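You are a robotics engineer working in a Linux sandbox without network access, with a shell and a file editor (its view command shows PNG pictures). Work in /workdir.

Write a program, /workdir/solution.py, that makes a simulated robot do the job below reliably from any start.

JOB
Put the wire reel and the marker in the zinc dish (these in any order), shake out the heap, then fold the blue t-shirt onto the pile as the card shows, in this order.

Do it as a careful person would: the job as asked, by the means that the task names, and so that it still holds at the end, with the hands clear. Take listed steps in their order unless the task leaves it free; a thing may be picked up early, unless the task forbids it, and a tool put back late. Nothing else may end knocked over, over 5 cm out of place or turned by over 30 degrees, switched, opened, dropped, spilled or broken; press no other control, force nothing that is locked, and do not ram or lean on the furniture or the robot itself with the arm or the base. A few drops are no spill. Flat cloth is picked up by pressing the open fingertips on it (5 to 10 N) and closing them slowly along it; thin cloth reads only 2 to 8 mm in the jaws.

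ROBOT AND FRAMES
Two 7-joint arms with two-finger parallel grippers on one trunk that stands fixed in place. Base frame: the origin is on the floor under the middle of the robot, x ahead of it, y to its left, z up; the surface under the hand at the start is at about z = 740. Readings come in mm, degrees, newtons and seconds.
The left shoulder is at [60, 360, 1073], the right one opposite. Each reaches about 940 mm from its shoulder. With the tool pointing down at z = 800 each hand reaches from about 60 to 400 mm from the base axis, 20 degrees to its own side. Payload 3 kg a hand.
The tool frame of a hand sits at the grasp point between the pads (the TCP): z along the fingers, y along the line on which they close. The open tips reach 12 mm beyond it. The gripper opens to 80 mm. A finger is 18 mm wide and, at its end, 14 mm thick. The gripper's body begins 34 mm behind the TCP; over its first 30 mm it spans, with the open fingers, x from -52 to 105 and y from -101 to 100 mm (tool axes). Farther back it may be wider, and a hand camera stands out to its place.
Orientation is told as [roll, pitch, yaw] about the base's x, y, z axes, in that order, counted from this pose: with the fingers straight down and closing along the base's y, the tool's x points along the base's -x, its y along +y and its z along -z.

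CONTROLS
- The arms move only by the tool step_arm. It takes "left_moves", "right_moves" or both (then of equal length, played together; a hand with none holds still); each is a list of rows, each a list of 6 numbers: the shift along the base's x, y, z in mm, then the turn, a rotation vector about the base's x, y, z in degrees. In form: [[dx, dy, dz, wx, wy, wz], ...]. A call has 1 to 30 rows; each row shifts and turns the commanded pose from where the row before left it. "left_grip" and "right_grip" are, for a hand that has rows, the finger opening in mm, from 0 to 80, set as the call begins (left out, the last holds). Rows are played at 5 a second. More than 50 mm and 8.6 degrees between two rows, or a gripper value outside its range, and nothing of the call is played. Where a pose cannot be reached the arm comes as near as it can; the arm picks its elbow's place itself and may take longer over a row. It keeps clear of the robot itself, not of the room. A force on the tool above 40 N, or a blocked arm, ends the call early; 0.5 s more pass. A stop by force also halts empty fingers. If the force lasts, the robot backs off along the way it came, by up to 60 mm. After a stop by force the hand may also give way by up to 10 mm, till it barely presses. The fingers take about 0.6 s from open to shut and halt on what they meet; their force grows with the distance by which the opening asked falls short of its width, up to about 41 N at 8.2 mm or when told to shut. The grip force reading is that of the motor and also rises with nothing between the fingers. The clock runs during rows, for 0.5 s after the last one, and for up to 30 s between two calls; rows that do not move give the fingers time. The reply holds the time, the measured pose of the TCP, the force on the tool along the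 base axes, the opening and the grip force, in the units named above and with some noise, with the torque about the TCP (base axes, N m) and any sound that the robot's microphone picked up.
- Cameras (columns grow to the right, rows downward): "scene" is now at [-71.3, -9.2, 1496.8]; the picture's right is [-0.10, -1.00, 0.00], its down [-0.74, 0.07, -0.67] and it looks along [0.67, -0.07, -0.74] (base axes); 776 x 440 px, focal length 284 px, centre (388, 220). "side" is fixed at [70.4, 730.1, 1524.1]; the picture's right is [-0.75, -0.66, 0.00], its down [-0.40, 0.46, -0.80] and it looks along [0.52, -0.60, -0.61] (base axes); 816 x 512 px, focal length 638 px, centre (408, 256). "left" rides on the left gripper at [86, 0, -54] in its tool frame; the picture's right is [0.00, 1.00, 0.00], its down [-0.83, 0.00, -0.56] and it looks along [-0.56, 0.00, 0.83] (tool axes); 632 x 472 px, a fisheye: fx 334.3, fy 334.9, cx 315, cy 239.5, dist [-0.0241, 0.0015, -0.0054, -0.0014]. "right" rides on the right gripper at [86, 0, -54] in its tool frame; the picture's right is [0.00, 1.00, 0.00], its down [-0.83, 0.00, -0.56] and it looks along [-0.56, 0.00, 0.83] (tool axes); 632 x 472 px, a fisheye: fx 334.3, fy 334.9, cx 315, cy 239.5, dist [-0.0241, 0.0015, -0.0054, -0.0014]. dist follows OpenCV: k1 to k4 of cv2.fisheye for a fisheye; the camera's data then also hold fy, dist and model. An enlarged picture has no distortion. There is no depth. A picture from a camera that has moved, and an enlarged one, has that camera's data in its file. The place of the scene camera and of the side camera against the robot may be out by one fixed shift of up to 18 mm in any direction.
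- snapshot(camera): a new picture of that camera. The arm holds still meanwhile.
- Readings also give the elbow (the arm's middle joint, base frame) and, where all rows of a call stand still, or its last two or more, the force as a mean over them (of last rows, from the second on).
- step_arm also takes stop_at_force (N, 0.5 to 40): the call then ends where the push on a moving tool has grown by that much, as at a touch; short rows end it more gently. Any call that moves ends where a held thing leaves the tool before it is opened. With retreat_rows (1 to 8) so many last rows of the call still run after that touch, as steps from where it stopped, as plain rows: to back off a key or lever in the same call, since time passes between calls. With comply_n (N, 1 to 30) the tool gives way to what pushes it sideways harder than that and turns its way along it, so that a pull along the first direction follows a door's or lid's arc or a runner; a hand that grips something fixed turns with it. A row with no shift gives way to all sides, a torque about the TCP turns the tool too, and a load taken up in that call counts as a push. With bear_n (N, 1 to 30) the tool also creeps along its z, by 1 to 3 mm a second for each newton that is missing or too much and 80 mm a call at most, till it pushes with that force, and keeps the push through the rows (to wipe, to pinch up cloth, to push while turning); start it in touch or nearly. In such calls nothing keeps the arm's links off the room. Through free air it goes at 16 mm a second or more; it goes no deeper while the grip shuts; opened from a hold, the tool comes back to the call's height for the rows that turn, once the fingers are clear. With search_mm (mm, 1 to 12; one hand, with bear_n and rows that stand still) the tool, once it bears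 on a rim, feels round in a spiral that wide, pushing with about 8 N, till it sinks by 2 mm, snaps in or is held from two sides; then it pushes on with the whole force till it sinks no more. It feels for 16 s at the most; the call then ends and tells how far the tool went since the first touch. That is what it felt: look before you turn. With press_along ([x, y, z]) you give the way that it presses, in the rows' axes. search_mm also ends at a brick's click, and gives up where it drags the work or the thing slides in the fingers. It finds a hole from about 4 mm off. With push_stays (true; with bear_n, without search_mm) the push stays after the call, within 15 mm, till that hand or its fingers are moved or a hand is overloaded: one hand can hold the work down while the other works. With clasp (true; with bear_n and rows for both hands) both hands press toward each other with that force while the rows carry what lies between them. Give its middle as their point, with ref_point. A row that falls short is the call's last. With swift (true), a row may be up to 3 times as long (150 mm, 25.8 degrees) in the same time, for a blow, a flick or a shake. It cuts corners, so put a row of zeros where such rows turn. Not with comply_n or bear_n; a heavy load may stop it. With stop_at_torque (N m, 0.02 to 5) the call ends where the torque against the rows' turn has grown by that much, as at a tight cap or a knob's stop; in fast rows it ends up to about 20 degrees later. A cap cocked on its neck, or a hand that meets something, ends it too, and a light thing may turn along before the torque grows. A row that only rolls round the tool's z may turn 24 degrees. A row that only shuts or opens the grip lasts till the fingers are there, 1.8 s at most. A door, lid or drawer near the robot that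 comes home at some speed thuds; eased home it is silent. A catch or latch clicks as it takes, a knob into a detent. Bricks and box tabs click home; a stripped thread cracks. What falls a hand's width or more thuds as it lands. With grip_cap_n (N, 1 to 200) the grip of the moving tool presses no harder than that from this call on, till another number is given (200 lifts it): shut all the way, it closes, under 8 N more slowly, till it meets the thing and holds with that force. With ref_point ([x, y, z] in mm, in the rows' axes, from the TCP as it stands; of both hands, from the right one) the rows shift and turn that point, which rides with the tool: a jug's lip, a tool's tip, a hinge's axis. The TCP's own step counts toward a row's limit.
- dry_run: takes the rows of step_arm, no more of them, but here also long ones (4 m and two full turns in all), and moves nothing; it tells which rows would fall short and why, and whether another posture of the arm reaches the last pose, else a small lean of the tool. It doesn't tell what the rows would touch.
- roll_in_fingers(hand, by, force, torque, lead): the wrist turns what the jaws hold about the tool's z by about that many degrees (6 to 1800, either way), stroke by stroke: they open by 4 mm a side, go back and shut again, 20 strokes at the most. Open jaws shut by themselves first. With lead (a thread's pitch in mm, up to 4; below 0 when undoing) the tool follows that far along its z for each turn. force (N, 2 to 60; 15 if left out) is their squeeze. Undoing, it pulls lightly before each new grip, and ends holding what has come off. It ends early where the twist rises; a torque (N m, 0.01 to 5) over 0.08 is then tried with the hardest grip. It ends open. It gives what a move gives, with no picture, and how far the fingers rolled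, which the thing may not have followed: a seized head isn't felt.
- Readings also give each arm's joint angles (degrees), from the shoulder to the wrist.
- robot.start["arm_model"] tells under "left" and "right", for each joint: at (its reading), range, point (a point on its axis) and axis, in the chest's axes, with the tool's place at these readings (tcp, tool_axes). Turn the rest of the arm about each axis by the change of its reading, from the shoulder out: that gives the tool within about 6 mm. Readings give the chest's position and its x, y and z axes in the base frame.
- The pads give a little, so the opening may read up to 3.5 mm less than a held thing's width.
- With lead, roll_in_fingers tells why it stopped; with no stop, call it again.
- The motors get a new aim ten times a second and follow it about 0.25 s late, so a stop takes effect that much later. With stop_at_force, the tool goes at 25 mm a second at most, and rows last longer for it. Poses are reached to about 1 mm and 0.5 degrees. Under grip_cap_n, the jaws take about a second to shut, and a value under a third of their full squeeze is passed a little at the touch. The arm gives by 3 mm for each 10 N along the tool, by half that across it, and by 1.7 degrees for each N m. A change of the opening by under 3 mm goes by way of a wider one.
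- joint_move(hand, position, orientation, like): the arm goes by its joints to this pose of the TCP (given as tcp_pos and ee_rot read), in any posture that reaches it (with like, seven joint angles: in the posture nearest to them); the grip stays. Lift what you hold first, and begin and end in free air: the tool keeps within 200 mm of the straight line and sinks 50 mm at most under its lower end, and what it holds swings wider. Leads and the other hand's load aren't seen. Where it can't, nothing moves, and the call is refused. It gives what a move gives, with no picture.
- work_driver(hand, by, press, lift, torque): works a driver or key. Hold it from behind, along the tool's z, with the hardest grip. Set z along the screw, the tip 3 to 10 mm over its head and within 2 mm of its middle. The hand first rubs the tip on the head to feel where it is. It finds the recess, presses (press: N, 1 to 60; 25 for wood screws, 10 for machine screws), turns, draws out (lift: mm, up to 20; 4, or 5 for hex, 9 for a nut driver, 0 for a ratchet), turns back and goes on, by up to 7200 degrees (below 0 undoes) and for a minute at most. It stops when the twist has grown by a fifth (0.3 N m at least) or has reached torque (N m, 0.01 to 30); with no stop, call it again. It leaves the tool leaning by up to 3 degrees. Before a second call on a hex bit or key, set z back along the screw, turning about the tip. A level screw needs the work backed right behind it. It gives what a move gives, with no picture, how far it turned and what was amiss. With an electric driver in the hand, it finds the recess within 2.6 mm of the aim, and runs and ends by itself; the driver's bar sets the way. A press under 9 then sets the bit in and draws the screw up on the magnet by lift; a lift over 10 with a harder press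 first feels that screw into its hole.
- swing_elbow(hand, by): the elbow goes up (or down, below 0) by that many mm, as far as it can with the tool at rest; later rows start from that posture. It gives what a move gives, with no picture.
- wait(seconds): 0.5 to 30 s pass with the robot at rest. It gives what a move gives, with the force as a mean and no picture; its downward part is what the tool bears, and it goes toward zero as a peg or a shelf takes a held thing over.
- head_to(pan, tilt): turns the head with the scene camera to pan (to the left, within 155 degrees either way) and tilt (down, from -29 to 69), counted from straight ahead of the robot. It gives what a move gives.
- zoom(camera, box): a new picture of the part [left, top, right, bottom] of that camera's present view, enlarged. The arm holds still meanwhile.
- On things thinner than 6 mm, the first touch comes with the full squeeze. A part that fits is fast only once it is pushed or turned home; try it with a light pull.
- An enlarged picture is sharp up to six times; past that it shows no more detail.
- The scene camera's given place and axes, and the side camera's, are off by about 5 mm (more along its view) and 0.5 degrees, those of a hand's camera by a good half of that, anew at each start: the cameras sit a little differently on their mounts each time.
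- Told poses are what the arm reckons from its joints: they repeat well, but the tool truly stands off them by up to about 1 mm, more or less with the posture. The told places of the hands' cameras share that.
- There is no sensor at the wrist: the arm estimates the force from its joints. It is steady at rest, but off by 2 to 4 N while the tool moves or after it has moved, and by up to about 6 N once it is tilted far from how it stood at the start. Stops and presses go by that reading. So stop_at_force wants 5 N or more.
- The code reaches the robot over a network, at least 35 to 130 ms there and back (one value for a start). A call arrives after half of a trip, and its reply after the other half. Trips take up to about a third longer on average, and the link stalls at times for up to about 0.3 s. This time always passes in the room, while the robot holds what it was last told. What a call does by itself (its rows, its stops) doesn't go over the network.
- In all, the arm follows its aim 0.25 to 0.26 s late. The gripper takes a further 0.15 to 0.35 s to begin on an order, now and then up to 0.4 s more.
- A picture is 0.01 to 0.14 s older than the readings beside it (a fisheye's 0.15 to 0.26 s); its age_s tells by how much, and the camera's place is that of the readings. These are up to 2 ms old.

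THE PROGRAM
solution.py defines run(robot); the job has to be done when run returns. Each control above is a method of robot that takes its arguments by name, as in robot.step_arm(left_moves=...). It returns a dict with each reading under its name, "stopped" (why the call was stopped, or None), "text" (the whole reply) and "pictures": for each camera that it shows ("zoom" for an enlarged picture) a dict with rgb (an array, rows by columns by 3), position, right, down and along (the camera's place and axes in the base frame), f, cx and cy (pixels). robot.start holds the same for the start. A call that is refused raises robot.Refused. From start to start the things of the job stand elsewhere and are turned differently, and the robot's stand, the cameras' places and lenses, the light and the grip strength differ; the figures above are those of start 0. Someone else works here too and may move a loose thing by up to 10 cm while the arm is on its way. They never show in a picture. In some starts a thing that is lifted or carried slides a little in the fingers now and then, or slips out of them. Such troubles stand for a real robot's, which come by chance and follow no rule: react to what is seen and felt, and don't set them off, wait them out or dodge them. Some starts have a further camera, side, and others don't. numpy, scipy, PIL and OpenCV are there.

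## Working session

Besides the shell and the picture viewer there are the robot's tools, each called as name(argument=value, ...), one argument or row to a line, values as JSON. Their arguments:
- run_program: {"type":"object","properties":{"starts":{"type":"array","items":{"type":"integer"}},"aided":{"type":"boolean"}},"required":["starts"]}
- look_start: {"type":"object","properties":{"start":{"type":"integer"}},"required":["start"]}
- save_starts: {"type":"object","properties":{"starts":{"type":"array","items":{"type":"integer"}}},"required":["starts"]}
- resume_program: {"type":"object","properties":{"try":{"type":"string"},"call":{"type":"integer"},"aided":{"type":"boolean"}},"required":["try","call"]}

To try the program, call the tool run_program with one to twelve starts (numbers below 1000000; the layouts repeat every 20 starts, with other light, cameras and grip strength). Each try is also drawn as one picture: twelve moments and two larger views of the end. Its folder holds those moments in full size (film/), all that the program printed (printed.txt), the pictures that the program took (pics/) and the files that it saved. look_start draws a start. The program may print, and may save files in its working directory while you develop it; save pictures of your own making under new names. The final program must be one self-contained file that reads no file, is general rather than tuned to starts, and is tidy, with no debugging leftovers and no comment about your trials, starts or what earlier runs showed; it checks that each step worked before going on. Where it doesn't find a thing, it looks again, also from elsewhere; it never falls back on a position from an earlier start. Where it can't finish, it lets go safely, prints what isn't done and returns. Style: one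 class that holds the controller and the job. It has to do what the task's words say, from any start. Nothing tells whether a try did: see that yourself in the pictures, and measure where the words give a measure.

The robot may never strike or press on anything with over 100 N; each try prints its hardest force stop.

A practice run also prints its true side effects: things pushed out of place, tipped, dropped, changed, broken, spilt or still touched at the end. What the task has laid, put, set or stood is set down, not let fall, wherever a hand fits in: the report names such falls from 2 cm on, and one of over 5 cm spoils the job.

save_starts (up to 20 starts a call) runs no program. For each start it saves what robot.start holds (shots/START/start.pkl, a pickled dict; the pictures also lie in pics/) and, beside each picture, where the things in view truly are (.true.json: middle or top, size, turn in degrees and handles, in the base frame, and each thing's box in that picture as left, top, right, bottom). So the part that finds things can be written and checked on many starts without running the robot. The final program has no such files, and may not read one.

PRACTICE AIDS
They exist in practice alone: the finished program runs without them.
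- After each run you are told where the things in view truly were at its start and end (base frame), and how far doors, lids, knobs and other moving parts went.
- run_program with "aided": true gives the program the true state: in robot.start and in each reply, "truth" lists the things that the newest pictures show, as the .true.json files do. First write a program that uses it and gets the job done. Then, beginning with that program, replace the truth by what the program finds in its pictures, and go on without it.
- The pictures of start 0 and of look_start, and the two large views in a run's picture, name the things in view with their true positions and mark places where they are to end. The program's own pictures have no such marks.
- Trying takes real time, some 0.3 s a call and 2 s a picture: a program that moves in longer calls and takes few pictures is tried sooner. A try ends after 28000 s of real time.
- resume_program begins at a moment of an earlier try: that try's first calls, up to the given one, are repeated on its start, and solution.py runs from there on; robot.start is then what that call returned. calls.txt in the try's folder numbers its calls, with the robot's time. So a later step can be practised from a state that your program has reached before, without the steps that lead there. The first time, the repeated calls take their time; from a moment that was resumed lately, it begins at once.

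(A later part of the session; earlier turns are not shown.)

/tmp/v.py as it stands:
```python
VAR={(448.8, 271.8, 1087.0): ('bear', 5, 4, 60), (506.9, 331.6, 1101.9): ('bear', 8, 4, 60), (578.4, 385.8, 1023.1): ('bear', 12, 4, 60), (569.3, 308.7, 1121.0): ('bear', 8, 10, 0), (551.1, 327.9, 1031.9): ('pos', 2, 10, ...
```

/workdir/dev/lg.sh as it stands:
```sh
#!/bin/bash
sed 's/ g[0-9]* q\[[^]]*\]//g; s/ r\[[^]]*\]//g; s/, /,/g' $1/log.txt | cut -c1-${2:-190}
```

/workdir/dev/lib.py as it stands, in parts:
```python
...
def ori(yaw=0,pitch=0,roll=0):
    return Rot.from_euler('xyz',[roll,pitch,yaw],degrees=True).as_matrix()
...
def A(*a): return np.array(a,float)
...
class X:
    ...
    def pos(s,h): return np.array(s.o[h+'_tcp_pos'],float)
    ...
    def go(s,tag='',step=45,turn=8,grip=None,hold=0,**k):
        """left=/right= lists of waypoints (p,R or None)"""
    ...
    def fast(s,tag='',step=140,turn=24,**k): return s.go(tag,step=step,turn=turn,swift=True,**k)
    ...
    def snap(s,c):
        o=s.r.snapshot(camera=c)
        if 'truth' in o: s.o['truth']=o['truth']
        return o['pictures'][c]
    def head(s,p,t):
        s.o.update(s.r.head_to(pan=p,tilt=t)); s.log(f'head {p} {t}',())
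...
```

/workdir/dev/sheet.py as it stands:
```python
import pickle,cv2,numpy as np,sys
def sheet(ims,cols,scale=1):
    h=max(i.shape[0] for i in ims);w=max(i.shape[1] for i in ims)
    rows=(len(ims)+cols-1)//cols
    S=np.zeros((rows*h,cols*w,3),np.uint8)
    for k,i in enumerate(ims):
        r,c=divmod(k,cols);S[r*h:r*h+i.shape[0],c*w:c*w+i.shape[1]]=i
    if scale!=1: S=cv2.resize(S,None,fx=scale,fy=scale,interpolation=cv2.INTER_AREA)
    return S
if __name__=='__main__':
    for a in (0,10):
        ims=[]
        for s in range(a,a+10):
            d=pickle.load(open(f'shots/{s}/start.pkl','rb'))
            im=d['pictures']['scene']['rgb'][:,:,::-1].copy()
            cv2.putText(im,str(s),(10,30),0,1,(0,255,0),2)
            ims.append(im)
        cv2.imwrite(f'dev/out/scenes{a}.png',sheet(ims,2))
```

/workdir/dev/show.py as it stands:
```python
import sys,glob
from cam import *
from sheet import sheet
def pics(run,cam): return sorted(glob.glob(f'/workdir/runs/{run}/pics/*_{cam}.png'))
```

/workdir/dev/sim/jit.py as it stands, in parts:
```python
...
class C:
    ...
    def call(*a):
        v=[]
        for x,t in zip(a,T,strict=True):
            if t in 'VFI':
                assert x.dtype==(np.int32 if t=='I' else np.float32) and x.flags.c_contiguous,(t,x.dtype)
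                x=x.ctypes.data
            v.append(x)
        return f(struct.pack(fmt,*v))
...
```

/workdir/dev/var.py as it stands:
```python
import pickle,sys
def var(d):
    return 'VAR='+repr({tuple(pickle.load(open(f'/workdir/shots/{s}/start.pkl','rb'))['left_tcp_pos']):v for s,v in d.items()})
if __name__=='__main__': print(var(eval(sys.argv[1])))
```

run_program(
  starts=[1,2,3,5,6,7,10,11,12,13,14,4],
  aided=true,
)

```text
start 1: the program ran to its end; ended at 15 s after 11 calls; force stops 1, the hardest at 40 N; side effects: none; picture: runs/008_start1/film.png
truly, at the start (base frame, mm): wire reel middle [412.0, 139.0, 754.0], turned 101.0 degrees; odds dish top [763.0, -525.0, 744.0], turned -90.0 degrees; marker middle [460.0, -288.0, 749.0], turned 57.0 degrees; blue t-shirt middle [496.0, -53.0, 784.0], its own corners (two of the hem, then the upper outer ends) [[503.0, -147.0, 743.0], [477.0, -43.0, 742.0], [621.0, -134.0, 752.0], [436.0, -122.0, 741.0]], the middle of its top edge [527.0, 56.0, 744.0], 12% lying open; red towel middle [677.0, 470.0, 760.0], its own corners [[639.0, 465.0, 741.0], [599.0, 400.0, 762.0], [626.0, 426.0, 772.0], [707.0, 592.0, 741.0]], 25% lying open
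truly, at the end (base frame, mm): wire reel middle [412.0, 139.0, 754.0], turned 101.0 degrees; odds dish top [763.0, -525.0, 744.0], turned -90.0 degrees; marker middle [460.0, -288.0, 749.0], turned 57.0 degrees; blue t-shirt middle [496.0, -53.0, 784.0], its own corners (two of the hem, then the upper outer ends) [[503.0, -147.0, 743.0], [477.0, -43.0, 742.0], [621.0, -134.0, 752.0], [436.0, -122.0, 741.0]], the middle of its top edge [527.0, 56.0, 744.0], 12% lying open; folded blue t-shirt middle [451.0, -550.0, 769.0], turned -89.0 degrees; folded blue t-shirt middle [468.0, -545.0, 749.0], turned -92.0 degrees; zinc dish middle [763.0, -525.0, 753.0], turned -90.0 degrees

start 2: the program ran to its end; ended at 16 s after 11 calls; force stops 2, the hardest at 40 N; side effects: none; picture: runs/008_start2/film.png
truly, at the start (base frame, mm): wire reel middle [415.0, 139.0, 754.0], turned 75.0 degrees; odds dish top [763.0, -525.0, 744.0], turned -90.0 degrees; marker middle [479.0, -296.0, 749.0], turned 60.0 degrees; blue t-shirt middle [541.0, -36.0, 784.0], its own corners (two of the hem, then the upper outer ends) [[533.0, 57.0, 743.0], [559.0, -47.0, 742.0], [415.0, 44.0, 752.0], [600.0, 32.0, 741.0]], the middle of its top edge [509.0, -146.0, 744.0], 12% lying open; red towel middle [677.0, 470.0, 760.0], its own corners [[638.0, 465.0, 741.0], [599.0, 400.0, 762.0], [626.0, 427.0, 772.0], [707.0, 593.0, 741.0]], 25% lying open
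truly, at the end (base frame, mm): wire reel middle [415.0, 139.0, 754.0], turned 75.0 degrees; odds dish top [763.0, -525.0, 744.0], turned -90.0 degrees; marker middle [479.0, -296.0, 749.0], turned 60.0 degrees; blue t-shirt middle [541.0, -36.0, 784.0], its own corners (two of the hem, then the upper outer ends) [[533.0, 57.0, 743.0], [559.0, -47.0, 742.0], [415.0, 44.0, 752.0], [600.0, 32.0, 741.0]], the middle of its top edge [509.0, -146.0, 744.0], 12% lying open; folded blue t-shirt middle [473.0, -569.0, 769.0], turned -88.0 degrees; folded blue t-shirt middle [490.0, -564.0, 749.0], turned -91.0 degrees; zinc dish middle [763.0, -525.0, 753.0], turned -90.0 degrees

start 3: the program ran to its end; ended at 14 s after 11 calls; force stops 2, the hardest at 40 N; side effects: none; picture: runs/008_start3/film.png
truly, at the start (base frame, mm): wire reel middle [459.0, 185.0, 754.0], turned 94.0 degrees; odds dish top [763.0, -525.0, 744.0], turned -90.0 degrees; marker middle [465.0, -300.0, 749.0], turned 72.0 degrees; blue t-shirt middle [541.0, -36.0, 784.0], its own corners (two of the hem, then the upper outer ends) [[533.0, 57.0, 743.0], [559.0, -47.0, 742.0], [415.0, 44.0, 752.0], [600.0, 32.0, 741.0]], the middle of its top edge [509.0, -146.0, 744.0], 12% lying open; red towel middle [677.0, 470.0, 760.0], its own corners [[638.0, 465.0, 741.0], [599.0, 400.0, 762.0], [626.0, 427.0, 772.0], [707.0, 593.0, 741.0]], 25% lying open; bent rod middle [624.0, 632.0, 762.0], turned -88.0 degrees; clamp strap middle [503.0, 639.0, 756.0], turned 2.0 degrees; wing nut middle [426.0, 639.0, 759.0], turned -50.0 degrees; bent rod middle [624.0, 714.0, 762.0], turned -92.0 degrees; clamp strap middle [503.0, 714.0, 756.0], turned -3.0 degrees; rod board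 middle [551.0, 714.0, 749.0], turned -90.0 degrees; wing nut middle [426.0, 714.0, 759.0], turned -70.0 degrees
truly, at the end (base frame, mm): wire reel middle [459.0, 185.0, 754.0], turned 94.0 degrees; odds dish top [763.0, -525.0, 744.0], turned -90.0 degrees; marker middle [465.0, -300.0, 749.0], turned 72.0 degrees; blue t-shirt middle [541.0, -36.0, 784.0], its own corners (two of the hem, then the upper outer ends) [[533.0, 57.0, 743.0], [559.0, -47.0, 742.0], [415.0, 44.0, 752.0], [600.0, 32.0, 741.0]], the middle of its top edge [509.0, -146.0, 744.0], 12% lying open; folded blue t-shirt middle [473.0, -573.0, 769.0], turned -89.0 degrees; folded blue t-shirt middle [490.0, -568.0, 749.0], turned -91.0 degrees; zinc dish middle [763.0, -525.0, 753.0], turned -90.0 degrees

start 5: the program ran to its end; ended at 14 s after 11 calls; force stops 2, the hardest at 40 N; side effects: none; picture: runs/008_start5/film.png
truly, at the start (base frame, mm): wire reel middle [431.0, 153.0, 754.0], turned 69.0 degrees; odds dish top [763.0, -525.0, 744.0], turned -90.0 degrees; marker middle [397.0, -280.0, 749.0], turned 59.0 degrees; blue t-shirt middle [541.0, -36.0, 784.0], its own corners (two of the hem, then the upper outer ends) [[533.0, 57.0, 743.0], [559.0, -47.0, 742.0], [415.0, 44.0, 752.0], [600.0, 32.0, 741.0]], the middle of its top edge [509.0, -146.0, 744.0], 12% lying open; red towel middle [677.0, 470.0, 760.0], its own corners [[638.0, 465.0, 741.0], [599.0, 400.0, 762.0], [626.0, 427.0, 772.0], [707.0, 593.0, 741.0]], 25% lying open
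truly, at the end (base frame, mm): wire reel middle [431.0, 153.0, 754.0], turned 69.0 degrees; odds dish top [763.0, -525.0, 744.0], turned -90.0 degrees; marker middle [397.0, -280.0, 749.0], turned 59.0 degrees; blue t-shirt middle [541.0, -36.0, 784.0], its own corners (two of the hem, then the upper outer ends) [[533.0, 57.0, 743.0], [559.0, -47.0, 742.0], [415.0, 44.0, 752.0], [600.0, 32.0, 741.0]], the middle of its top edge [509.0, -146.0, 744.0], 12% lying open; folded blue t-shirt middle [464.0, -565.0, 769.0], turned -88.0 degrees; folded blue t-shirt middle [481.0, -560.0, 749.0], turned -91.0 degrees; zinc dish middle [763.0, -525.0, 753.0], turned -90.0 degrees

start 6: the program ran to its end; ended at 16 s after 11 calls; force stops 0; side effects: none; picture: runs/008_start6/film.png
truly, at the start (base frame, mm): wire reel middle [363.0, 177.0, 754.0], turned 63.0 degrees; odds dish top [763.0, -525.0, 744.0], turned -90.0 degrees; marker middle [487.0, -293.0, 749.0], turned 109.0 degrees; blue t-shirt middle [541.0, -36.0, 784.0], its own corners (two of the hem, then the upper outer ends) [[533.0, 57.0, 743.0], [559.0, -47.0, 742.0], [415.0, 44.0, 752.0], [600.0, 32.0, 741.0]], the middle of its top edge [509.0, -146.0, 744.0], 12% lying open; red towel middle [677.0, 470.0, 760.0], its own corners [[638.0, 465.0, 741.0], [599.0, 400.0, 762.0], [626.0, 427.0, 772.0], [707.0, 593.0, 741.0]], 25% lying open; bent rod middle [624.0, 632.0, 762.0], turned -88.0 degrees; clamp strap middle [503.0, 639.0, 756.0], turned 2.0 degrees; wing nut middle [426.0, 639.0, 759.0], turned -50.0 degrees
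truly, at the end (base frame, mm): wire reel middle [363.0, 177.0, 754.0], turned 63.0 degrees; odds dish top [763.0, -525.0, 744.0], turned -90.0 degrees; marker middle [487.0, -293.0, 749.0], turned 109.0 degrees; blue t-shirt middle [541.0, -36.0, 784.0], its own corners (two of the hem, then the upper outer ends) [[533.0, 57.0, 743.0], [559.0, -47.0, 742.0], [415.0, 44.0, 752.0], [600.0, 32.0, 741.0]], the middle of its top edge [509.0, -146.0, 744.0], 12% lying open; folded blue t-shirt middle [472.0, -576.0, 769.0], turned -89.0 degrees; folded blue t-shirt middle [490.0, -571.0, 749.0], turned -91.0 degrees; zinc dish middle [763.0, -525.0, 753.0], turned -90.0 degrees

start 7: the program ran to its end; ended at 15 s after 11 calls; force stops 0; side effects: none; picture: runs/008_start7/film.png
truly, at the start (base frame, mm): wire reel middle [416.0, 174.0, 754.0], turned 64.0 degrees; odds dish top [763.0, -525.0, 744.0], turned -90.0 degrees; marker middle [474.0, -283.0, 749.0], turned 51.0 degrees; blue t-shirt middle [496.0, -53.0, 784.0], its own corners (two of the hem, then the upper outer ends) [[503.0, -147.0, 743.0], [477.0, -43.0, 742.0], [621.0, -134.0, 752.0], [436.0, -122.0, 741.0]], the middle of its top edge [527.0, 56.0, 744.0], 12% lying open; red towel middle [677.0, 470.0, 760.0], its own corners [[639.0, 465.0, 741.0], [599.0, 400.0, 762.0], [626.0, 426.0, 772.0], [707.0, 592.0, 741.0]], 25% lying open; bent rod middle [625.0, 632.0, 762.0], turned -88.0 degrees
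truly, at the end (base frame, mm): wire reel middle [416.0, 174.0, 754.0], turned 64.0 degrees; odds dish top [763.0, -525.0, 744.0], turned -90.0 degrees; marker middle [474.0, -283.0, 749.0], turned 51.0 degrees; blue t-shirt middle [496.0, -53.0, 784.0], its own corners (two of the hem, then the upper outer ends) [[503.0, -147.0, 743.0], [477.0, -43.0, 742.0], [621.0, -134.0, 752.0], [436.0, -122.0, 741.0]], the middle of its top edge [527.0, 56.0, 744.0], 12% lying open; folded blue t-shirt middle [457.0, -558.0, 769.0], turned -91.0 degrees; folded blue t-shirt middle [474.0, -556.0, 749.0], turned -93.0 degrees; zinc dish middle [763.0, -525.0, 753.0], turned -90.0 degrees

start 10: the program ran to its end; ended at 15 s after 11 calls; force stops 0; side effects: none; picture: runs/008_start10/film.png
truly, at the start (base frame, mm): wire reel middle [439.0, 192.0, 754.0], turned 117.0 degrees; odds dish top [763.0, -525.0, 744.0], turned -90.0 degrees; marker middle [451.0, -275.0, 749.0], turned 87.0 degrees; blue t-shirt middle [541.0, -36.0, 784.0], its own corners (two of the hem, then the upper outer ends) [[533.0, 57.0, 743.0], [559.0, -47.0, 742.0], [415.0, 44.0, 752.0], [600.0, 32.0, 741.0]], the middle of its top edge [509.0, -146.0, 744.0], 12% lying open; red towel middle [677.0, 470.0, 760.0], its own corners [[638.0, 465.0, 741.0], [599.0, 400.0, 762.0], [626.0, 427.0, 772.0], [707.0, 593.0, 741.0]], 25% lying open
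truly, at the end (base frame, mm): wire reel middle [439.0, 192.0, 754.0], turned 117.0 degrees; odds dish top [763.0, -525.0, 744.0], turned -90.0 degrees; marker middle [451.0, -275.0, 749.0], turned 87.0 degrees; blue t-shirt middle [541.0, -36.0, 784.0], its own corners (two of the hem, then the upper outer ends) [[533.0, 57.0, 743.0], [559.0, -47.0, 742.0], [415.0, 44.0, 752.0], [600.0, 32.0, 741.0]], the middle of its top edge [509.0, -146.0, 744.0], 12% lying open; folded blue t-shirt middle [474.0, -569.0, 769.0], turned -89.0 degrees; folded blue t-shirt middle [491.0, -565.0, 749.0], turned -92.0 degrees; zinc dish middle [763.0, -525.0, 753.0], turned -90.0 degrees

start 11: the program ran to its end; ended at 17 s after 11 calls; force stops 2, the hardest at 40 N; side effects: none; picture: runs/008_start11/film.png
truly, at the start (base frame, mm): wire reel middle [433.0, 191.0, 754.0], turned 51.0 degrees; odds dish top [763.0, -525.0, 744.0], turned -90.0 degrees; marker middle [488.0, -290.0, 749.0], turned 52.0 degrees; blue t-shirt middle [496.0, -53.0, 784.0], its own corners (two of the hem, then the upper outer ends) [[503.0, -147.0, 743.0], [477.0, -43.0, 742.0], [621.0, -133.0, 752.0], [436.0, -122.0, 741.0]], the middle of its top edge [527.0, 56.0, 744.0], 12% lying open; red towel middle [677.0, 470.0, 760.0], its own corners [[638.0, 465.0, 741.0], [599.0, 400.0, 762.0], [626.0, 427.0, 772.0], [707.0, 593.0, 741.0]], 25% lying open
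truly, at the end (base frame, mm): wire reel middle [433.0, 191.0, 754.0], turned 51.0 degrees; odds dish top [763.0, -525.0, 744.0], turned -90.0 degrees; marker middle [488.0, -290.0, 749.0], turned 52.0 degrees; blue t-shirt middle [496.0, -53.0, 784.0], its own corners (two of the hem, then the upper outer ends) [[503.0, -147.0, 743.0], [477.0, -43.0, 742.0], [621.0, -133.0, 752.0], [436.0, -122.0, 741.0]], the middle of its top edge [527.0, 56.0, 744.0], 12% lying open; folded blue t-shirt middle [472.0, -568.0, 769.0], turned -89.0 degrees; folded blue t-shirt middle [489.0, -563.0, 749.0], turned -91.0 degrees; zinc dish middle [763.0, -525.0, 753.0], turned -90.0 degrees

start 12: the program ran to its end; ended at 12 s after 11 calls; force stops 0; side effects: none; picture: runs/008_start12/film.png
truly, at the start (base frame, mm): wire reel middle [459.0, 167.0, 754.0], turned 88.0 degrees; odds dish top [763.0, -525.0, 744.0], turned -90.0 degrees; marker middle [354.0, -293.0, 749.0], turned 67.0 degrees; blue t-shirt middle [541.0, -37.0, 784.0], its own corners (two of the hem, then the upper outer ends) [[533.0, 57.0, 743.0], [559.0, -47.0, 742.0], [415.0, 44.0, 752.0], [600.0, 32.0, 741.0]], the middle of its top edge [509.0, -146.0, 744.0], 12% lying open; red towel middle [677.0, 470.0, 760.0], its own corners [[639.0, 465.0, 741.0], [599.0, 400.0, 762.0], [626.0, 426.0, 772.0], [707.0, 592.0, 741.0]], 25% lying open; bent rod middle [625.0, 632.0, 762.0], turned -88.0 degrees; clamp strap middle [503.0, 639.0, 756.0], turned 2.0 degrees; wing nut middle [426.0, 639.0, 759.0], turned -50.0 degrees; bent rod middle [625.0, 714.0, 762.0], turned -92.0 degrees; clamp strap middle [503.0, 714.0, 756.0], turned -3.0 degrees; rod board middle [551.0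, 714.0, 749.0], turned -90.0 degrees
truly, at the end (base frame, mm): wire reel middle [459.0, 167.0, 754.0], turned 88.0 degrees; odds dish top [763.0, -525.0, 744.0], turned -90.0 degrees; marker middle [354.0, -293.0, 749.0], turned 67.0 degrees; blue t-shirt middle [541.0, -37.0, 784.0], its own corners (two of the hem, then the upper outer ends) [[533.0, 57.0, 743.0], [559.0, -47.0, 742.0], [415.0, 44.0, 752.0], [600.0, 32.0, 741.0]], the middle of its top edge [509.0, -146.0, 744.0], 12% lying open; folded blue t-shirt middle [472.0, -576.0, 769.0], turned -89.0 degrees; folded blue t-shirt middle [489.0, -571.0, 749.0], turned -91.0 degrees; zinc dish middle [763.0, -525.0, 753.0], turned -90.0 degrees

start 13: the program ran to its end; ended at 11 s after 11 calls; force stops 0; side effects: none; picture: runs/008_start13/film.png
truly, at the start (base frame, mm): wire reel middle [390.0, 163.0, 754.0], turned 55.0 degrees; odds dish top [763.0, -525.0, 744.0], turned -90.0 degrees; marker middle [420.0, -293.0, 749.0], turned 107.0 degrees; blue t-shirt middle [496.0, -53.0, 784.0], its own corners (two of the hem, then the upper outer ends) [[503.0, -147.0, 743.0], [477.0, -43.0, 742.0], [621.0, -134.0, 752.0], [436.0, -122.0, 741.0]], the middle of its top edge [527.0, 56.0, 744.0], 12% lying open; red towel middle [677.0, 470.0, 760.0], its own corners [[639.0, 465.0, 741.0], [599.0, 400.0, 762.0], [626.0, 426.0, 772.0], [707.0, 592.0, 741.0]], 25% lying open
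truly, at the end (base frame, mm): wire reel middle [390.0, 163.0, 754.0], turned 55.0 degrees; odds dish top [763.0, -525.0, 744.0], turned -90.0 degrees; marker middle [420.0, -293.0, 749.0], turned 107.0 degrees; blue t-shirt middle [496.0, -53.0, 784.0], its own corners (two of the hem, then the upper outer ends) [[503.0, -147.0, 743.0], [477.0, -43.0, 742.0], [621.0, -134.0, 752.0], [436.0, -122.0, 741.0]], the middle of its top edge [527.0, 56.0, 744.0], 12% lying open; folded blue t-shirt middle [457.0, -558.0, 769.0], turned -91.0 degrees; folded blue t-shirt middle [474.0, -556.0, 749.0], turned -93.0 degrees; zinc dish middle [763.0, -525.0, 753.0], turned -90.0 degrees

start 14: the program ran to its end; ended at 13 s after 11 calls; force stops 3, the hardest at 40 N; side effects: none; picture: runs/008_start14/film.png
truly, at the start (base frame, mm): wire reel middle [379.0, 191.0, 754.0], turned 63.0 degrees; odds dish top [763.0, -525.0, 744.0], turned -90.0 degrees; marker middle [440.0, -271.0, 749.0], turned 65.0 degrees; blue t-shirt middle [496.0, -53.0, 784.0], its own corners (two of the hem, then the upper outer ends) [[503.0, -147.0, 743.0], [477.0, -43.0, 742.0], [621.0, -133.0, 752.0], [436.0, -122.0, 741.0]], the middle of its top edge [527.0, 56.0, 744.0], 12% lying open; red towel middle [677.0, 470.0, 760.0], its own corners [[638.0, 465.0, 741.0], [599.0, 400.0, 762.0], [626.0, 427.0, 772.0], [707.0, 593.0, 741.0]], 25% lying open; clamp strap middle [503.0, 639.0, 756.0], turned 2.0 degrees; wing nut middle [426.0, 639.0, 759.0], turned -50.0 degrees; bent rod middle [624.0, 632.0, 762.0], turned -88.0 degrees
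truly, at the end (base frame, mm): wire reel middle [379.0, 191.0, 754.0], turned 63.0 degrees; odds dish top [763.0, -525.0, 744.0], turned -90.0 degrees; marker middle [440.0, -271.0, 749.0], turned 65.0 degrees; blue t-shirt middle [496.0, -53.0, 784.0], its own corners (two of the hem, then the upper outer ends) [[503.0, -147.0, 743.0], [477.0, -43.0, 742.0], [621.0, -133.0, 752.0], [436.0, -122.0, 741.0]], the middle of its top edge [527.0, 56.0, 744.0], 12% lying open; folded blue t-shirt middle [465.0, -559.0, 769.0], turned -90.0 degrees; folded blue t-shirt middle [482.0, -556.0, 749.0], turned -93.0 degrees; zinc dish middle [763.0, -525.0, 753.0], turned -90.0 degrees

start 4: the program crashed; ended at 4 s after 4 calls; force stops 0; side effects: none; picture: runs/008_start4/film.png
truly, at the start (base frame, mm): wire reel middle [457.0, -33.0, 754.0], turned 98.0 degrees; odds dish top [763.0, -725.0, 744.0], turned -90.0 degrees; marker middle [430.0, -502.0, 749.0], turned 76.0 degrees; blue t-shirt middle [496.0, -253.0, 784.0], its own corners (two of the hem, then the upper outer ends) [[503.0, -347.0, 743.0], [477.0, -243.0, 742.0], [621.0, -334.0, 752.0], [436.0, -322.0, 741.0]], the middle of its top edge [527.0, -144.0, 744.0], 12% lying open; red towel middle [677.0, 270.0, 760.0], its own corners [[639.0, 265.0, 741.0], [599.0, 200.0, 762.0], [626.0, 226.0, 772.0], [707.0, 392.0, 741.0]], 25% lying open; bent rod middle [625.0, 432.0, 762.0], turned -88.0 degrees; clamp strap middle [503.0, 439.0, 756.0], turned 2.0 degrees; bent rod middle [625.0, 514.0, 762.0], turned -92.0 degrees; wing nut middle [426.0, 439.0, 759.0], turned -50.0 degrees
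truly, at the end (base frame, mm): wire reel middle [457.0, -33.0, 754.0], turned 98.0 degrees; odds dish top [763.0, -725.0, 744.0], turned -90.0 degrees; marker middle [430.0, -502.0, 749.0], turned 76.0 degrees; blue t-shirt middle [496.0, -253.0, 784.0], its own corners (two of the hem, then the upper outer ends) [[503.0, -347.0, 743.0], [477.0, -243.0, 742.0], [621.0, -334.0, 752.0], [436.0, -322.0, 741.0]], the middle of its top edge [527.0, -144.0, 744.0], 12% lying open; wing nut middle [426.0, 439.0, 759.0], turned -50.0 degrees; clamp strap middle [503.0, 439.0, 756.0], turned 2.0 degrees; wing nut middle [426.0, 514.0, 759.0], turned -70.0 degrees; clamp strap middle [503.0, 514.0, 756.0], turned -3.0 degrees; bent rod middle [625.0, 432.0, 762.0], turned -88.0 degrees; rod board middle [551.0, 514.0, 749.0], turned -90.0 degrees; clamp strap middle [503.0, 589.0, 756.0], turned 4.0 degrees
Traceback (most recent call last):
  File "solution.py", line 84, in run
    c=A(*max(pl(),key=lambda t:t['centre'][2])['centre'])
         ~~~^^^^^^^^^^^^^^^^^^^^^^^^^^^^^^^^^^
ValueError: max() iterable argument is empty
```

```bash
cd /workdir; for s in 1 2 6 7 10 11 12 13; do dev/lg.sh runs/008_start$s 110 | grep -v 'stops so far\|head\| a(\|over'; done; cd dev;  cat > /tmp/a.py <<'E'
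import sys;sys.path.insert(0,'/workdir/dev')
from show import *
ims=[cv2.imread(pics('008_start12','zoom')[0]),cv2.imread(pics('008_start13','zoom')[0]),cv2.imread(pics('008_start4','scene')[-1]),cv2.imread(pics('008_start4','right')[-1])]
cv2.imwrite('/workdir/dev/out/a.png',sheet(ims,2,.8))
E
python3 /tmp/a.py
```

```text
variant ('bear',5,4,60)
[([451.0,-552.0,769.0],-89.0),([468.0,-547.0,749.0],-92.0)]
[8.8 +1.8|13] bear(6) r:[459,-552,796] F[0,0,1] w60.2
[11.4 +2.6|19] drag(10) r:[459,-512,790] F[0,-1,0] w60.2
[12.7 +1.3|22] drag(10) r:[460,-502,790] F[-1,1,2] w59.8
[14.7 +2.0|26] up(6) r:[451,-473,1050] F[0,0,-1] w60.2
[([451.0,-550.0,769.0],-89.0),([468.0,-545.0,749.0],-92.0)]
variant ('bear',8,4,60)
[([472.0,-576.0,769.0],-88.0),([489.0,-570.0,749.0],-91.0)]
[9.9 +1.8|14] bear(6) r:[477,-576,788] F[-3,4,11] w60.0
[11.6 +1.7|20] drag(10) r:[479,-564,790] F[0,0,1] w60.0
[13.7 +2.1|27] drag(10) r:[479,-541,789] F[0,1,6] w60.0
[15.6 +1.9|30] up(6) r:[472,-496,1048] F[1,2,-3] w60.0
[([473.0,-569.0,769.0],-88.0),([490.0,-564.0,749.0],-91.0)]
variant ('pos',2,10,60)
[([472.0,-576.0,769.0],-89.0),([490.0,-571.0,749.0],-91.0)]
[9.2 +1.9|13] bear(6) r:[480,-576,796] F[0,2,1] w60.1
[11.3 +2.1|16] drag(7) r:[480,-536,794] F[-1,0,1] w60.1
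[13.3 +2.0|19] drag(7) r:[480,-496,794] F[-1,1,1] w60.1
[15.2 +1.9|21] up(6) r:[472,-496,1050] F[-1,2,1] w60.1
[([472.0,-576.0,769.0],-89.0),([490.0,-571.0,749.0],-91.0)]
variant ('pos',4,10,60)
[([456.0,-559.0,769.0],-91.0),([473.0,-557.0,749.0],-93.0)]
[9.5 +1.7|11] bear(6) r:[463,-559,796] F[0,0,1] w60.0
[11.5 +2.0|14] drag(7) r:[463,-519,792] F[0,0,-1] w60.0
[13.5 +2.0|17] drag(7) r:[464,-479,792] F[2,1,-1] w60.0
[15.2 +1.7|20] up(6) r:[456,-478,1050] F[0,0,0] w60.0
[([457.0,-558.0,769.0],-91.0),([474.0,-556.0,749.0],-93.0)]
variant ('pos',3,20,0)
[([472.0,-576.0,769.0],-89.0),([490.0,-571.0,749.0],-91.0)]
[9.9 +1.8|10] bear(6) r:[478,-576,793] F[0,0,0] w0.0
[11.5 +1.6|13] drag(5) r:[478,-537,791] F[0,-2,1] w0.0
[13.2 +1.7|16] drag(5) r:[478,-496,790] F[-1,-3,3] w0.0
[15.0 +1.8|18] up(6) r:[472,-496,1049] F[0,0,-1] w0.0
[([474.0,-569.0,769.0],-89.0),([491.0,-565.0,749.0],-92.0)]
variant ('pos',6,5,60)
[([471.0,-576.0,769.0],-89.0),([488.0,-571.0,749.0],-91.0)]
[9.8 +1.9|11] bear(6) r:[477,-576,792] F[-2,-2,0] w60.0
[12.4 +2.6|16] drag(11) r:[477,-549,789] F[-1,-2,2] w59.8
[15.0 +2.6|21] drag(11) r:[478,-521,790] F[-2,0,2] w60.0
[16.8 +1.8|24] up(6) r:[471,-496,1049] F[-1,-1,-2] w60.0
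[([472.0,-568.0,769.0],-89.0),([489.0,-563.0,749.0],-91.0)]
variant ('gap',0,0,0)
[([472.0,-576.0,769.0],-89.0),([489.0,-571.0,749.0],-91.0)]
[8.5 +1.3|13] wall(21) r:[473,-683,900] F[-1,0,0] w80.0
[11.7 +3.2|20] back(12) r:[470,-577,1050] F[0,-1,0] w80.0
[([472.0,-576.0,769.0],-89.0),([489.0,-571.0,749.0],-91.0)]
variant ('gap',12,0,0)
[([457.0,-558.0,769.0],-91.0),([474.0,-556.0,749.0],-93.0)]
[9.6 +3.1|10] wall(21) r:[459,-702,900] F[-1,5,-2] w80.1
      ['the right wrist leant on something,up to 47 N','hardest press of base,trunk or arm so far: 40 N','stop
[10.4 +0.8|13] back(12) r:[459,-701,899] F[0,1,-1] w80.1
      ['the right wrist leant on something,up to 28 N','hardest press of base,trunk or arm so far: 40 N','stop
[([457.0,-558.0,769.0],-91.0),([474.0,-556.0,749.0],-93.0)]
```

View /workdir/dev/out/a.png

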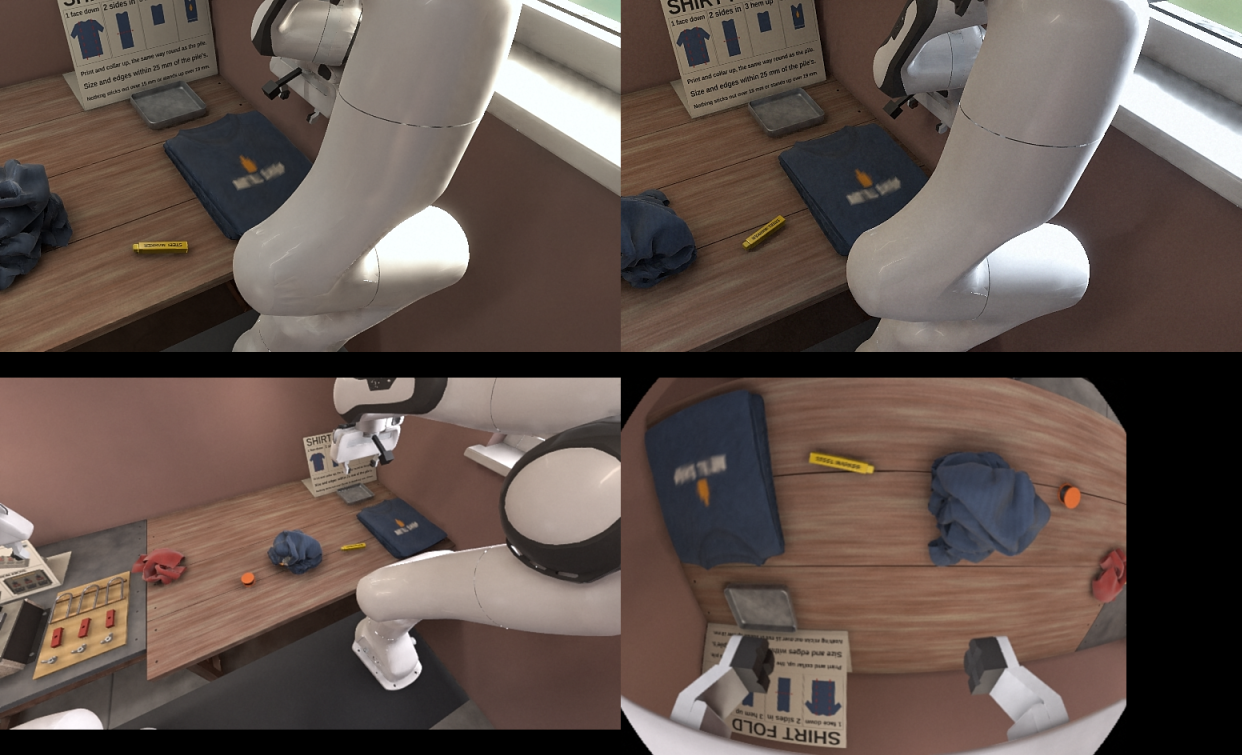

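```bash
cd /workdir; python3 dev/var.py "{1:0,2:1,7:2}" > /tmp/v.py; cat /tmp/v.py - <<'E' | dev/mk.sh
def run(robot):
    x=X(robot);v=VAR[tuple(robot.start['left_tcp_pos'])]
    def pl():
        x.snap('scene');T=[t for t in x.o['truth'] if 'folded' in t['name']]
        if not T: x.snap('right');T=[t for t in x.o['truth'] if 'folded' in t['name']]
        return T
    x.fast('a',right=([420,-450,1150],ori()),left=([420,400,1150],ori()));x.head(-25,50);x.snap('right')
    c=A(*max([t for t in x.o['truth'] if 'folded' in t['name']],key=lambda t:t['centre'][2])['centre']);out=[]
    T=[[(0,60,6,1,'bear'),(0,60,12,1,'bear'),(0,60,6,2,'stay'),(0,60,6,8,'stay'),(0,60,14,4,'stay')],
       [(-20,60,6,2,'bear'),(-20,60,10,6,'bear'),(-20,60,8,4,'stay'),(20,60,6,2,'bear'),(20,60,10,6,'stay')],
       [(0,0,6,1,'bear'),(0,0,6,4,'stay'),(0,30,20,2,'stay'),(0,30,3,2,'bear'),(0,30,3,8,'stay')]][v]
    for tilt,w,n,d,mode in T:
        R=Rot.from_rotvec([tilt,0,0],degrees=True).as_matrix()@ori(-90)
        x.go('over',right=[([c[0]+8,c[1],900],R),([c[0]+8,c[1],797+abs(tilt)*.12],None)],grip=w)
        a=x.call('bear',right_moves=[[0]*6]*20,bear_n=n);p=x.pos('right')
        b=x.call('drag',right_moves=[[0,d,0,0,0,0]]*min(20,32//d),**({'bear_n':n} if mode=='bear' else {}));q=x.pos('right')
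        x.go('up',right=([c[0]-50,c[1]+30,1050],ori()));x.snap('right')
        L=sorted([t for t in x.o['truth'] if 'folded' in t['name']],key=lambda t:-t['centre'][2]);e=A(*L[0]['centre'])
        out.append((tilt,w,n,d,mode,p[2],a['right_wrist_force'][2],bool(a['stopped']),'moved',round(q[1]-p[1]),q[2],b['right_wrist_force'],bool(b['stopped']),'pile',(e-c)[:2].tolist(),[t['yaw'] for t in L]));c=e
    for o in out: print(*o)
E
```

```text
(no output)
```

run_program(
  starts=[1,2,7],
  aided=true,
)

```text
start 1: the program ran to its end; ended at 74 s after 28 calls; force stops 3, the hardest at 40 N; side effects: none; picture: runs/009_start1/film.png
truly, at the start (base frame, mm): wire reel middle [412.0, 139.0, 754.0], turned 101.0 degrees; odds dish top [763.0, -525.0, 744.0], turned -90.0 degrees; marker middle [460.0, -288.0, 749.0], turned 57.0 degrees; blue t-shirt middle [496.0, -53.0, 784.0], its own corners (two of the hem, then the upper outer ends) [[503.0, -147.0, 743.0], [477.0, -43.0, 742.0], [621.0, -134.0, 752.0], [436.0, -122.0, 741.0]], the middle of its top edge [527.0, 56.0, 744.0], 12% lying open; red towel middle [677.0, 470.0, 760.0], its own corners [[639.0, 465.0, 741.0], [599.0, 400.0, 762.0], [626.0, 426.0, 772.0], [707.0, 592.0, 741.0]], 25% lying open
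truly, at the end (base frame, mm): wire reel middle [412.0, 139.0, 754.0], turned 101.0 degrees; odds dish top [763.0, -525.0, 744.0], turned -90.0 degrees; marker middle [460.0, -288.0, 749.0], turned 57.0 degrees; blue t-shirt middle [496.0, -53.0, 784.0], its own corners (two of the hem, then the upper outer ends) [[503.0, -147.0, 743.0], [477.0, -43.0, 742.0], [621.0, -134.0, 752.0], [436.0, -122.0, 741.0]], the middle of its top edge [527.0, 56.0, 744.0], 12% lying open; folded blue t-shirt middle [454.0, -532.0, 769.0], turned -89.0 degrees; folded blue t-shirt middle [471.0, -529.0, 749.0], turned -92.0 degrees
0 60 6 1 bear 788.5 6.3 False moved 20 788.3 [-1.2, -2.3, 7.1] False pile [0.0, 5.0] [-89.0, -92.0]
0 60 12 1 bear 787.9 11.7 False moved 13 789.0 [-1.1, 0.7, 4.6] True pile [1.0, 6.0] [-89.0, -92.0]
0 60 6 2 stay 788.8 6.3 False moved 32 788.4 [-0.4, -4.7, 5.5] False pile [1.0, 6.0] [-89.0, -92.0]
0 60 6 8 stay 788.6 6.0 False moved 14 789.8 [-0.2, 2.0, 2.3] True pile [1.0, 2.0] [-89.0, -92.0]
0 60 14 4 stay 787.4 14.7 False moved 1 788.6 [-0.7, 2.2, 3.9] True pile [0.0, 1.0] [-89.0, -92.0]

start 2: the program ran to its end; ended at 74 s after 28 calls; force stops 1, the hardest at 40 N; side effects: shirt pile was pushed out of place; picture: runs/009_start2/film.png
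truly, at the start (base frame, mm): wire reel middle [415.0, 139.0, 754.0], turned 75.0 degrees; odds dish top [763.0, -525.0, 744.0], turned -90.0 degrees; marker middle [479.0, -296.0, 749.0], turned 60.0 degrees; blue t-shirt middle [541.0, -36.0, 784.0], its own corners (two of the hem, then the upper outer ends) [[533.0, 57.0, 743.0], [559.0, -47.0, 742.0], [415.0, 44.0, 752.0], [600.0, 32.0, 741.0]], the middle of its top edge [509.0, -146.0, 744.0], 12% lying open; red towel middle [677.0, 470.0, 760.0], its own corners [[638.0, 465.0, 741.0], [599.0, 400.0, 762.0], [626.0, 427.0, 772.0], [707.0, 593.0, 741.0]], 25% lying open
truly, at the end (base frame, mm): wire reel middle [415.0, 139.0, 754.0], turned 75.0 degrees; odds dish top [763.0, -525.0, 744.0], turned -90.0 degrees; marker middle [479.0, -296.0, 749.0], turned 60.0 degrees; blue t-shirt middle [541.0, -36.0, 784.0], its own corners (two of the hem, then the upper outer ends) [[533.0, 57.0, 743.0], [559.0, -47.0, 742.0], [415.0, 44.0, 752.0], [600.0, 32.0, 741.0]], the middle of its top edge [509.0, -146.0, 744.0], 12% lying open; folded blue t-shirt middle [475.0, -513.0, 769.0], turned -88.0 degrees; folded blue t-shirt middle [491.0, -511.0, 749.0], turned -90.0 degrees
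-20 60 6 2 bear 791.4 4.8 False moved 30 790.4 [0.4, -3.1, 11.7] False pile [0.0, 15.0] [-88.0, -91.0]
-20 60 10 6 bear 790.4 11.1 False moved 25 789.6 [0.3, -7.6, 19.6] False pile [1.0, 19.0] [-88.0, -91.0]
-20 60 8 4 stay 790.7 2.4 False moved 30 790.6 [-0.3, -5.2, 11.2] False pile [0.0, 17.0] [-88.0, -91.0]
20 60 6 2 bear 790.7 5.3 False moved 32 791.5 [-0.4, -2.5, 3.0] False pile [2.0, 11.0] [-88.0, -90.0]
20 60 10 6 stay 790.1 10.3 False moved 4 791.2 [-0.7, 2.3, 4.0] True pile [0.0, 1.0] [-88.0, -90.0]

start 7: the program ran to its end; ended at 74 s after 28 calls; force stops 3, the hardest at 40 N; side effects: none; picture: runs/009_start7/film.png
truly, at the start (base frame, mm): wire reel middle [416.0, 174.0, 754.0], turned 64.0 degrees; odds dish top [763.0, -525.0, 744.0], turned -90.0 degrees; marker middle [474.0, -283.0, 749.0], turned 51.0 degrees; blue t-shirt middle [496.0, -53.0, 784.0], its own corners (two of the hem, then the upper outer ends) [[503.0, -147.0, 743.0], [477.0, -43.0, 742.0], [621.0, -134.0, 752.0], [436.0, -122.0, 741.0]], the middle of its top edge [527.0, 56.0, 744.0], 12% lying open; red towel middle [677.0, 470.0, 760.0], its own corners [[639.0, 465.0, 741.0], [599.0, 400.0, 762.0], [626.0, 426.0, 772.0], [707.0, 592.0, 741.0]], 25% lying open; bent rod middle [625.0, 632.0, 762.0], turned -88.0 degrees
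truly, at the end (base frame, mm): wire reel middle [416.0, 174.0, 754.0], turned 64.0 degrees; odds dish top [763.0, -525.0, 744.0], turned -90.0 degrees; marker middle [474.0, -283.0, 749.0], turned 51.0 degrees; blue t-shirt middle [496.0, -53.0, 784.0], its own corners (two of the hem, then the upper outer ends) [[503.0, -147.0, 743.0], [477.0, -43.0, 742.0], [621.0, -134.0, 752.0], [436.0, -122.0, 741.0]], the middle of its top edge [527.0, 56.0, 744.0], 12% lying open; folded blue t-shirt middle [461.0, -539.0, 769.0], turned -91.0 degrees; folded blue t-shirt middle [478.0, -538.0, 749.0], turned -93.0 degrees
0 0 6 1 bear 788.9 6.3 False moved 19 788.5 [-1.8, -2.6, 7.1] False pile [3.0, 8.0] [-90.0, -93.0]
0 0 6 4 stay 788.9 5.9 False moved 30 789.5 [-1.3, 0.3, 0.4] True pile [1.0, 7.0] [-91.0, -93.0]
0 30 20 2 stay 791.8 1.0 True moved 32 791.7 [-0.1, 0.0, -0.8] False pile [0.0, 0.0] [-91.0, -93.0]
0 30 3 2 bear 789.9 2.5 False moved 32 790.2 [0.2, 0.0, 1.7] False pile [1.0, 4.0] [-91.0, -93.0]
0 30 3 8 stay 789.7 4.0 False moved 12 790.4 [-1.0, 0.4, 1.6] True pile [0.0, 1.0] [-91.0, -93.0]
```

```bash
cd /workdir; ls; ls dev dev/sim runs; wc -l dev/*.py dev/sim/*.py
```

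```text
dev
pics
runs
shots
solution.py
start0
dev:
cam.py
expA.py
lg.sh
lib.py
mk.sh
out
sheet.py
show.py
sim
var.py

dev/sim:
cloth.py
f1.py
f2.py
heap3.npy
heap5.npy
jit.py
t1.py
t2.py
vs.sh
world.py

runs:
002_start3
003_start3
004_start0
004_start1
004_start2
004_start4
005_start1
006_start1
006_start2
007_start1
007_start10
007_start11
007_start12
007_start13
007_start14
007_start15
007_start2
007_start3
007_start5
007_start6
007_start7
008_start1
008_start10
008_start11
008_start12
008_start13
008_start14
008_start2
008_start3
008_start4
008_start5
008_start6
008_start7
009_start1
009_start2
009_start7
   43 dev/cam.py
  104 dev/expA.py
   77 dev/lib.py
   18 dev/sheet.py
    4 dev/show.py
    4 dev/var.py
  314 dev/sim/cloth.py
   38 dev/sim/f1.py
   17 dev/sim/f2.py
  215 dev/sim/jit.py
   32 dev/sim/t1.py
    9 dev/sim/t2.py
  281 dev/sim/world.py
 1156 total
```

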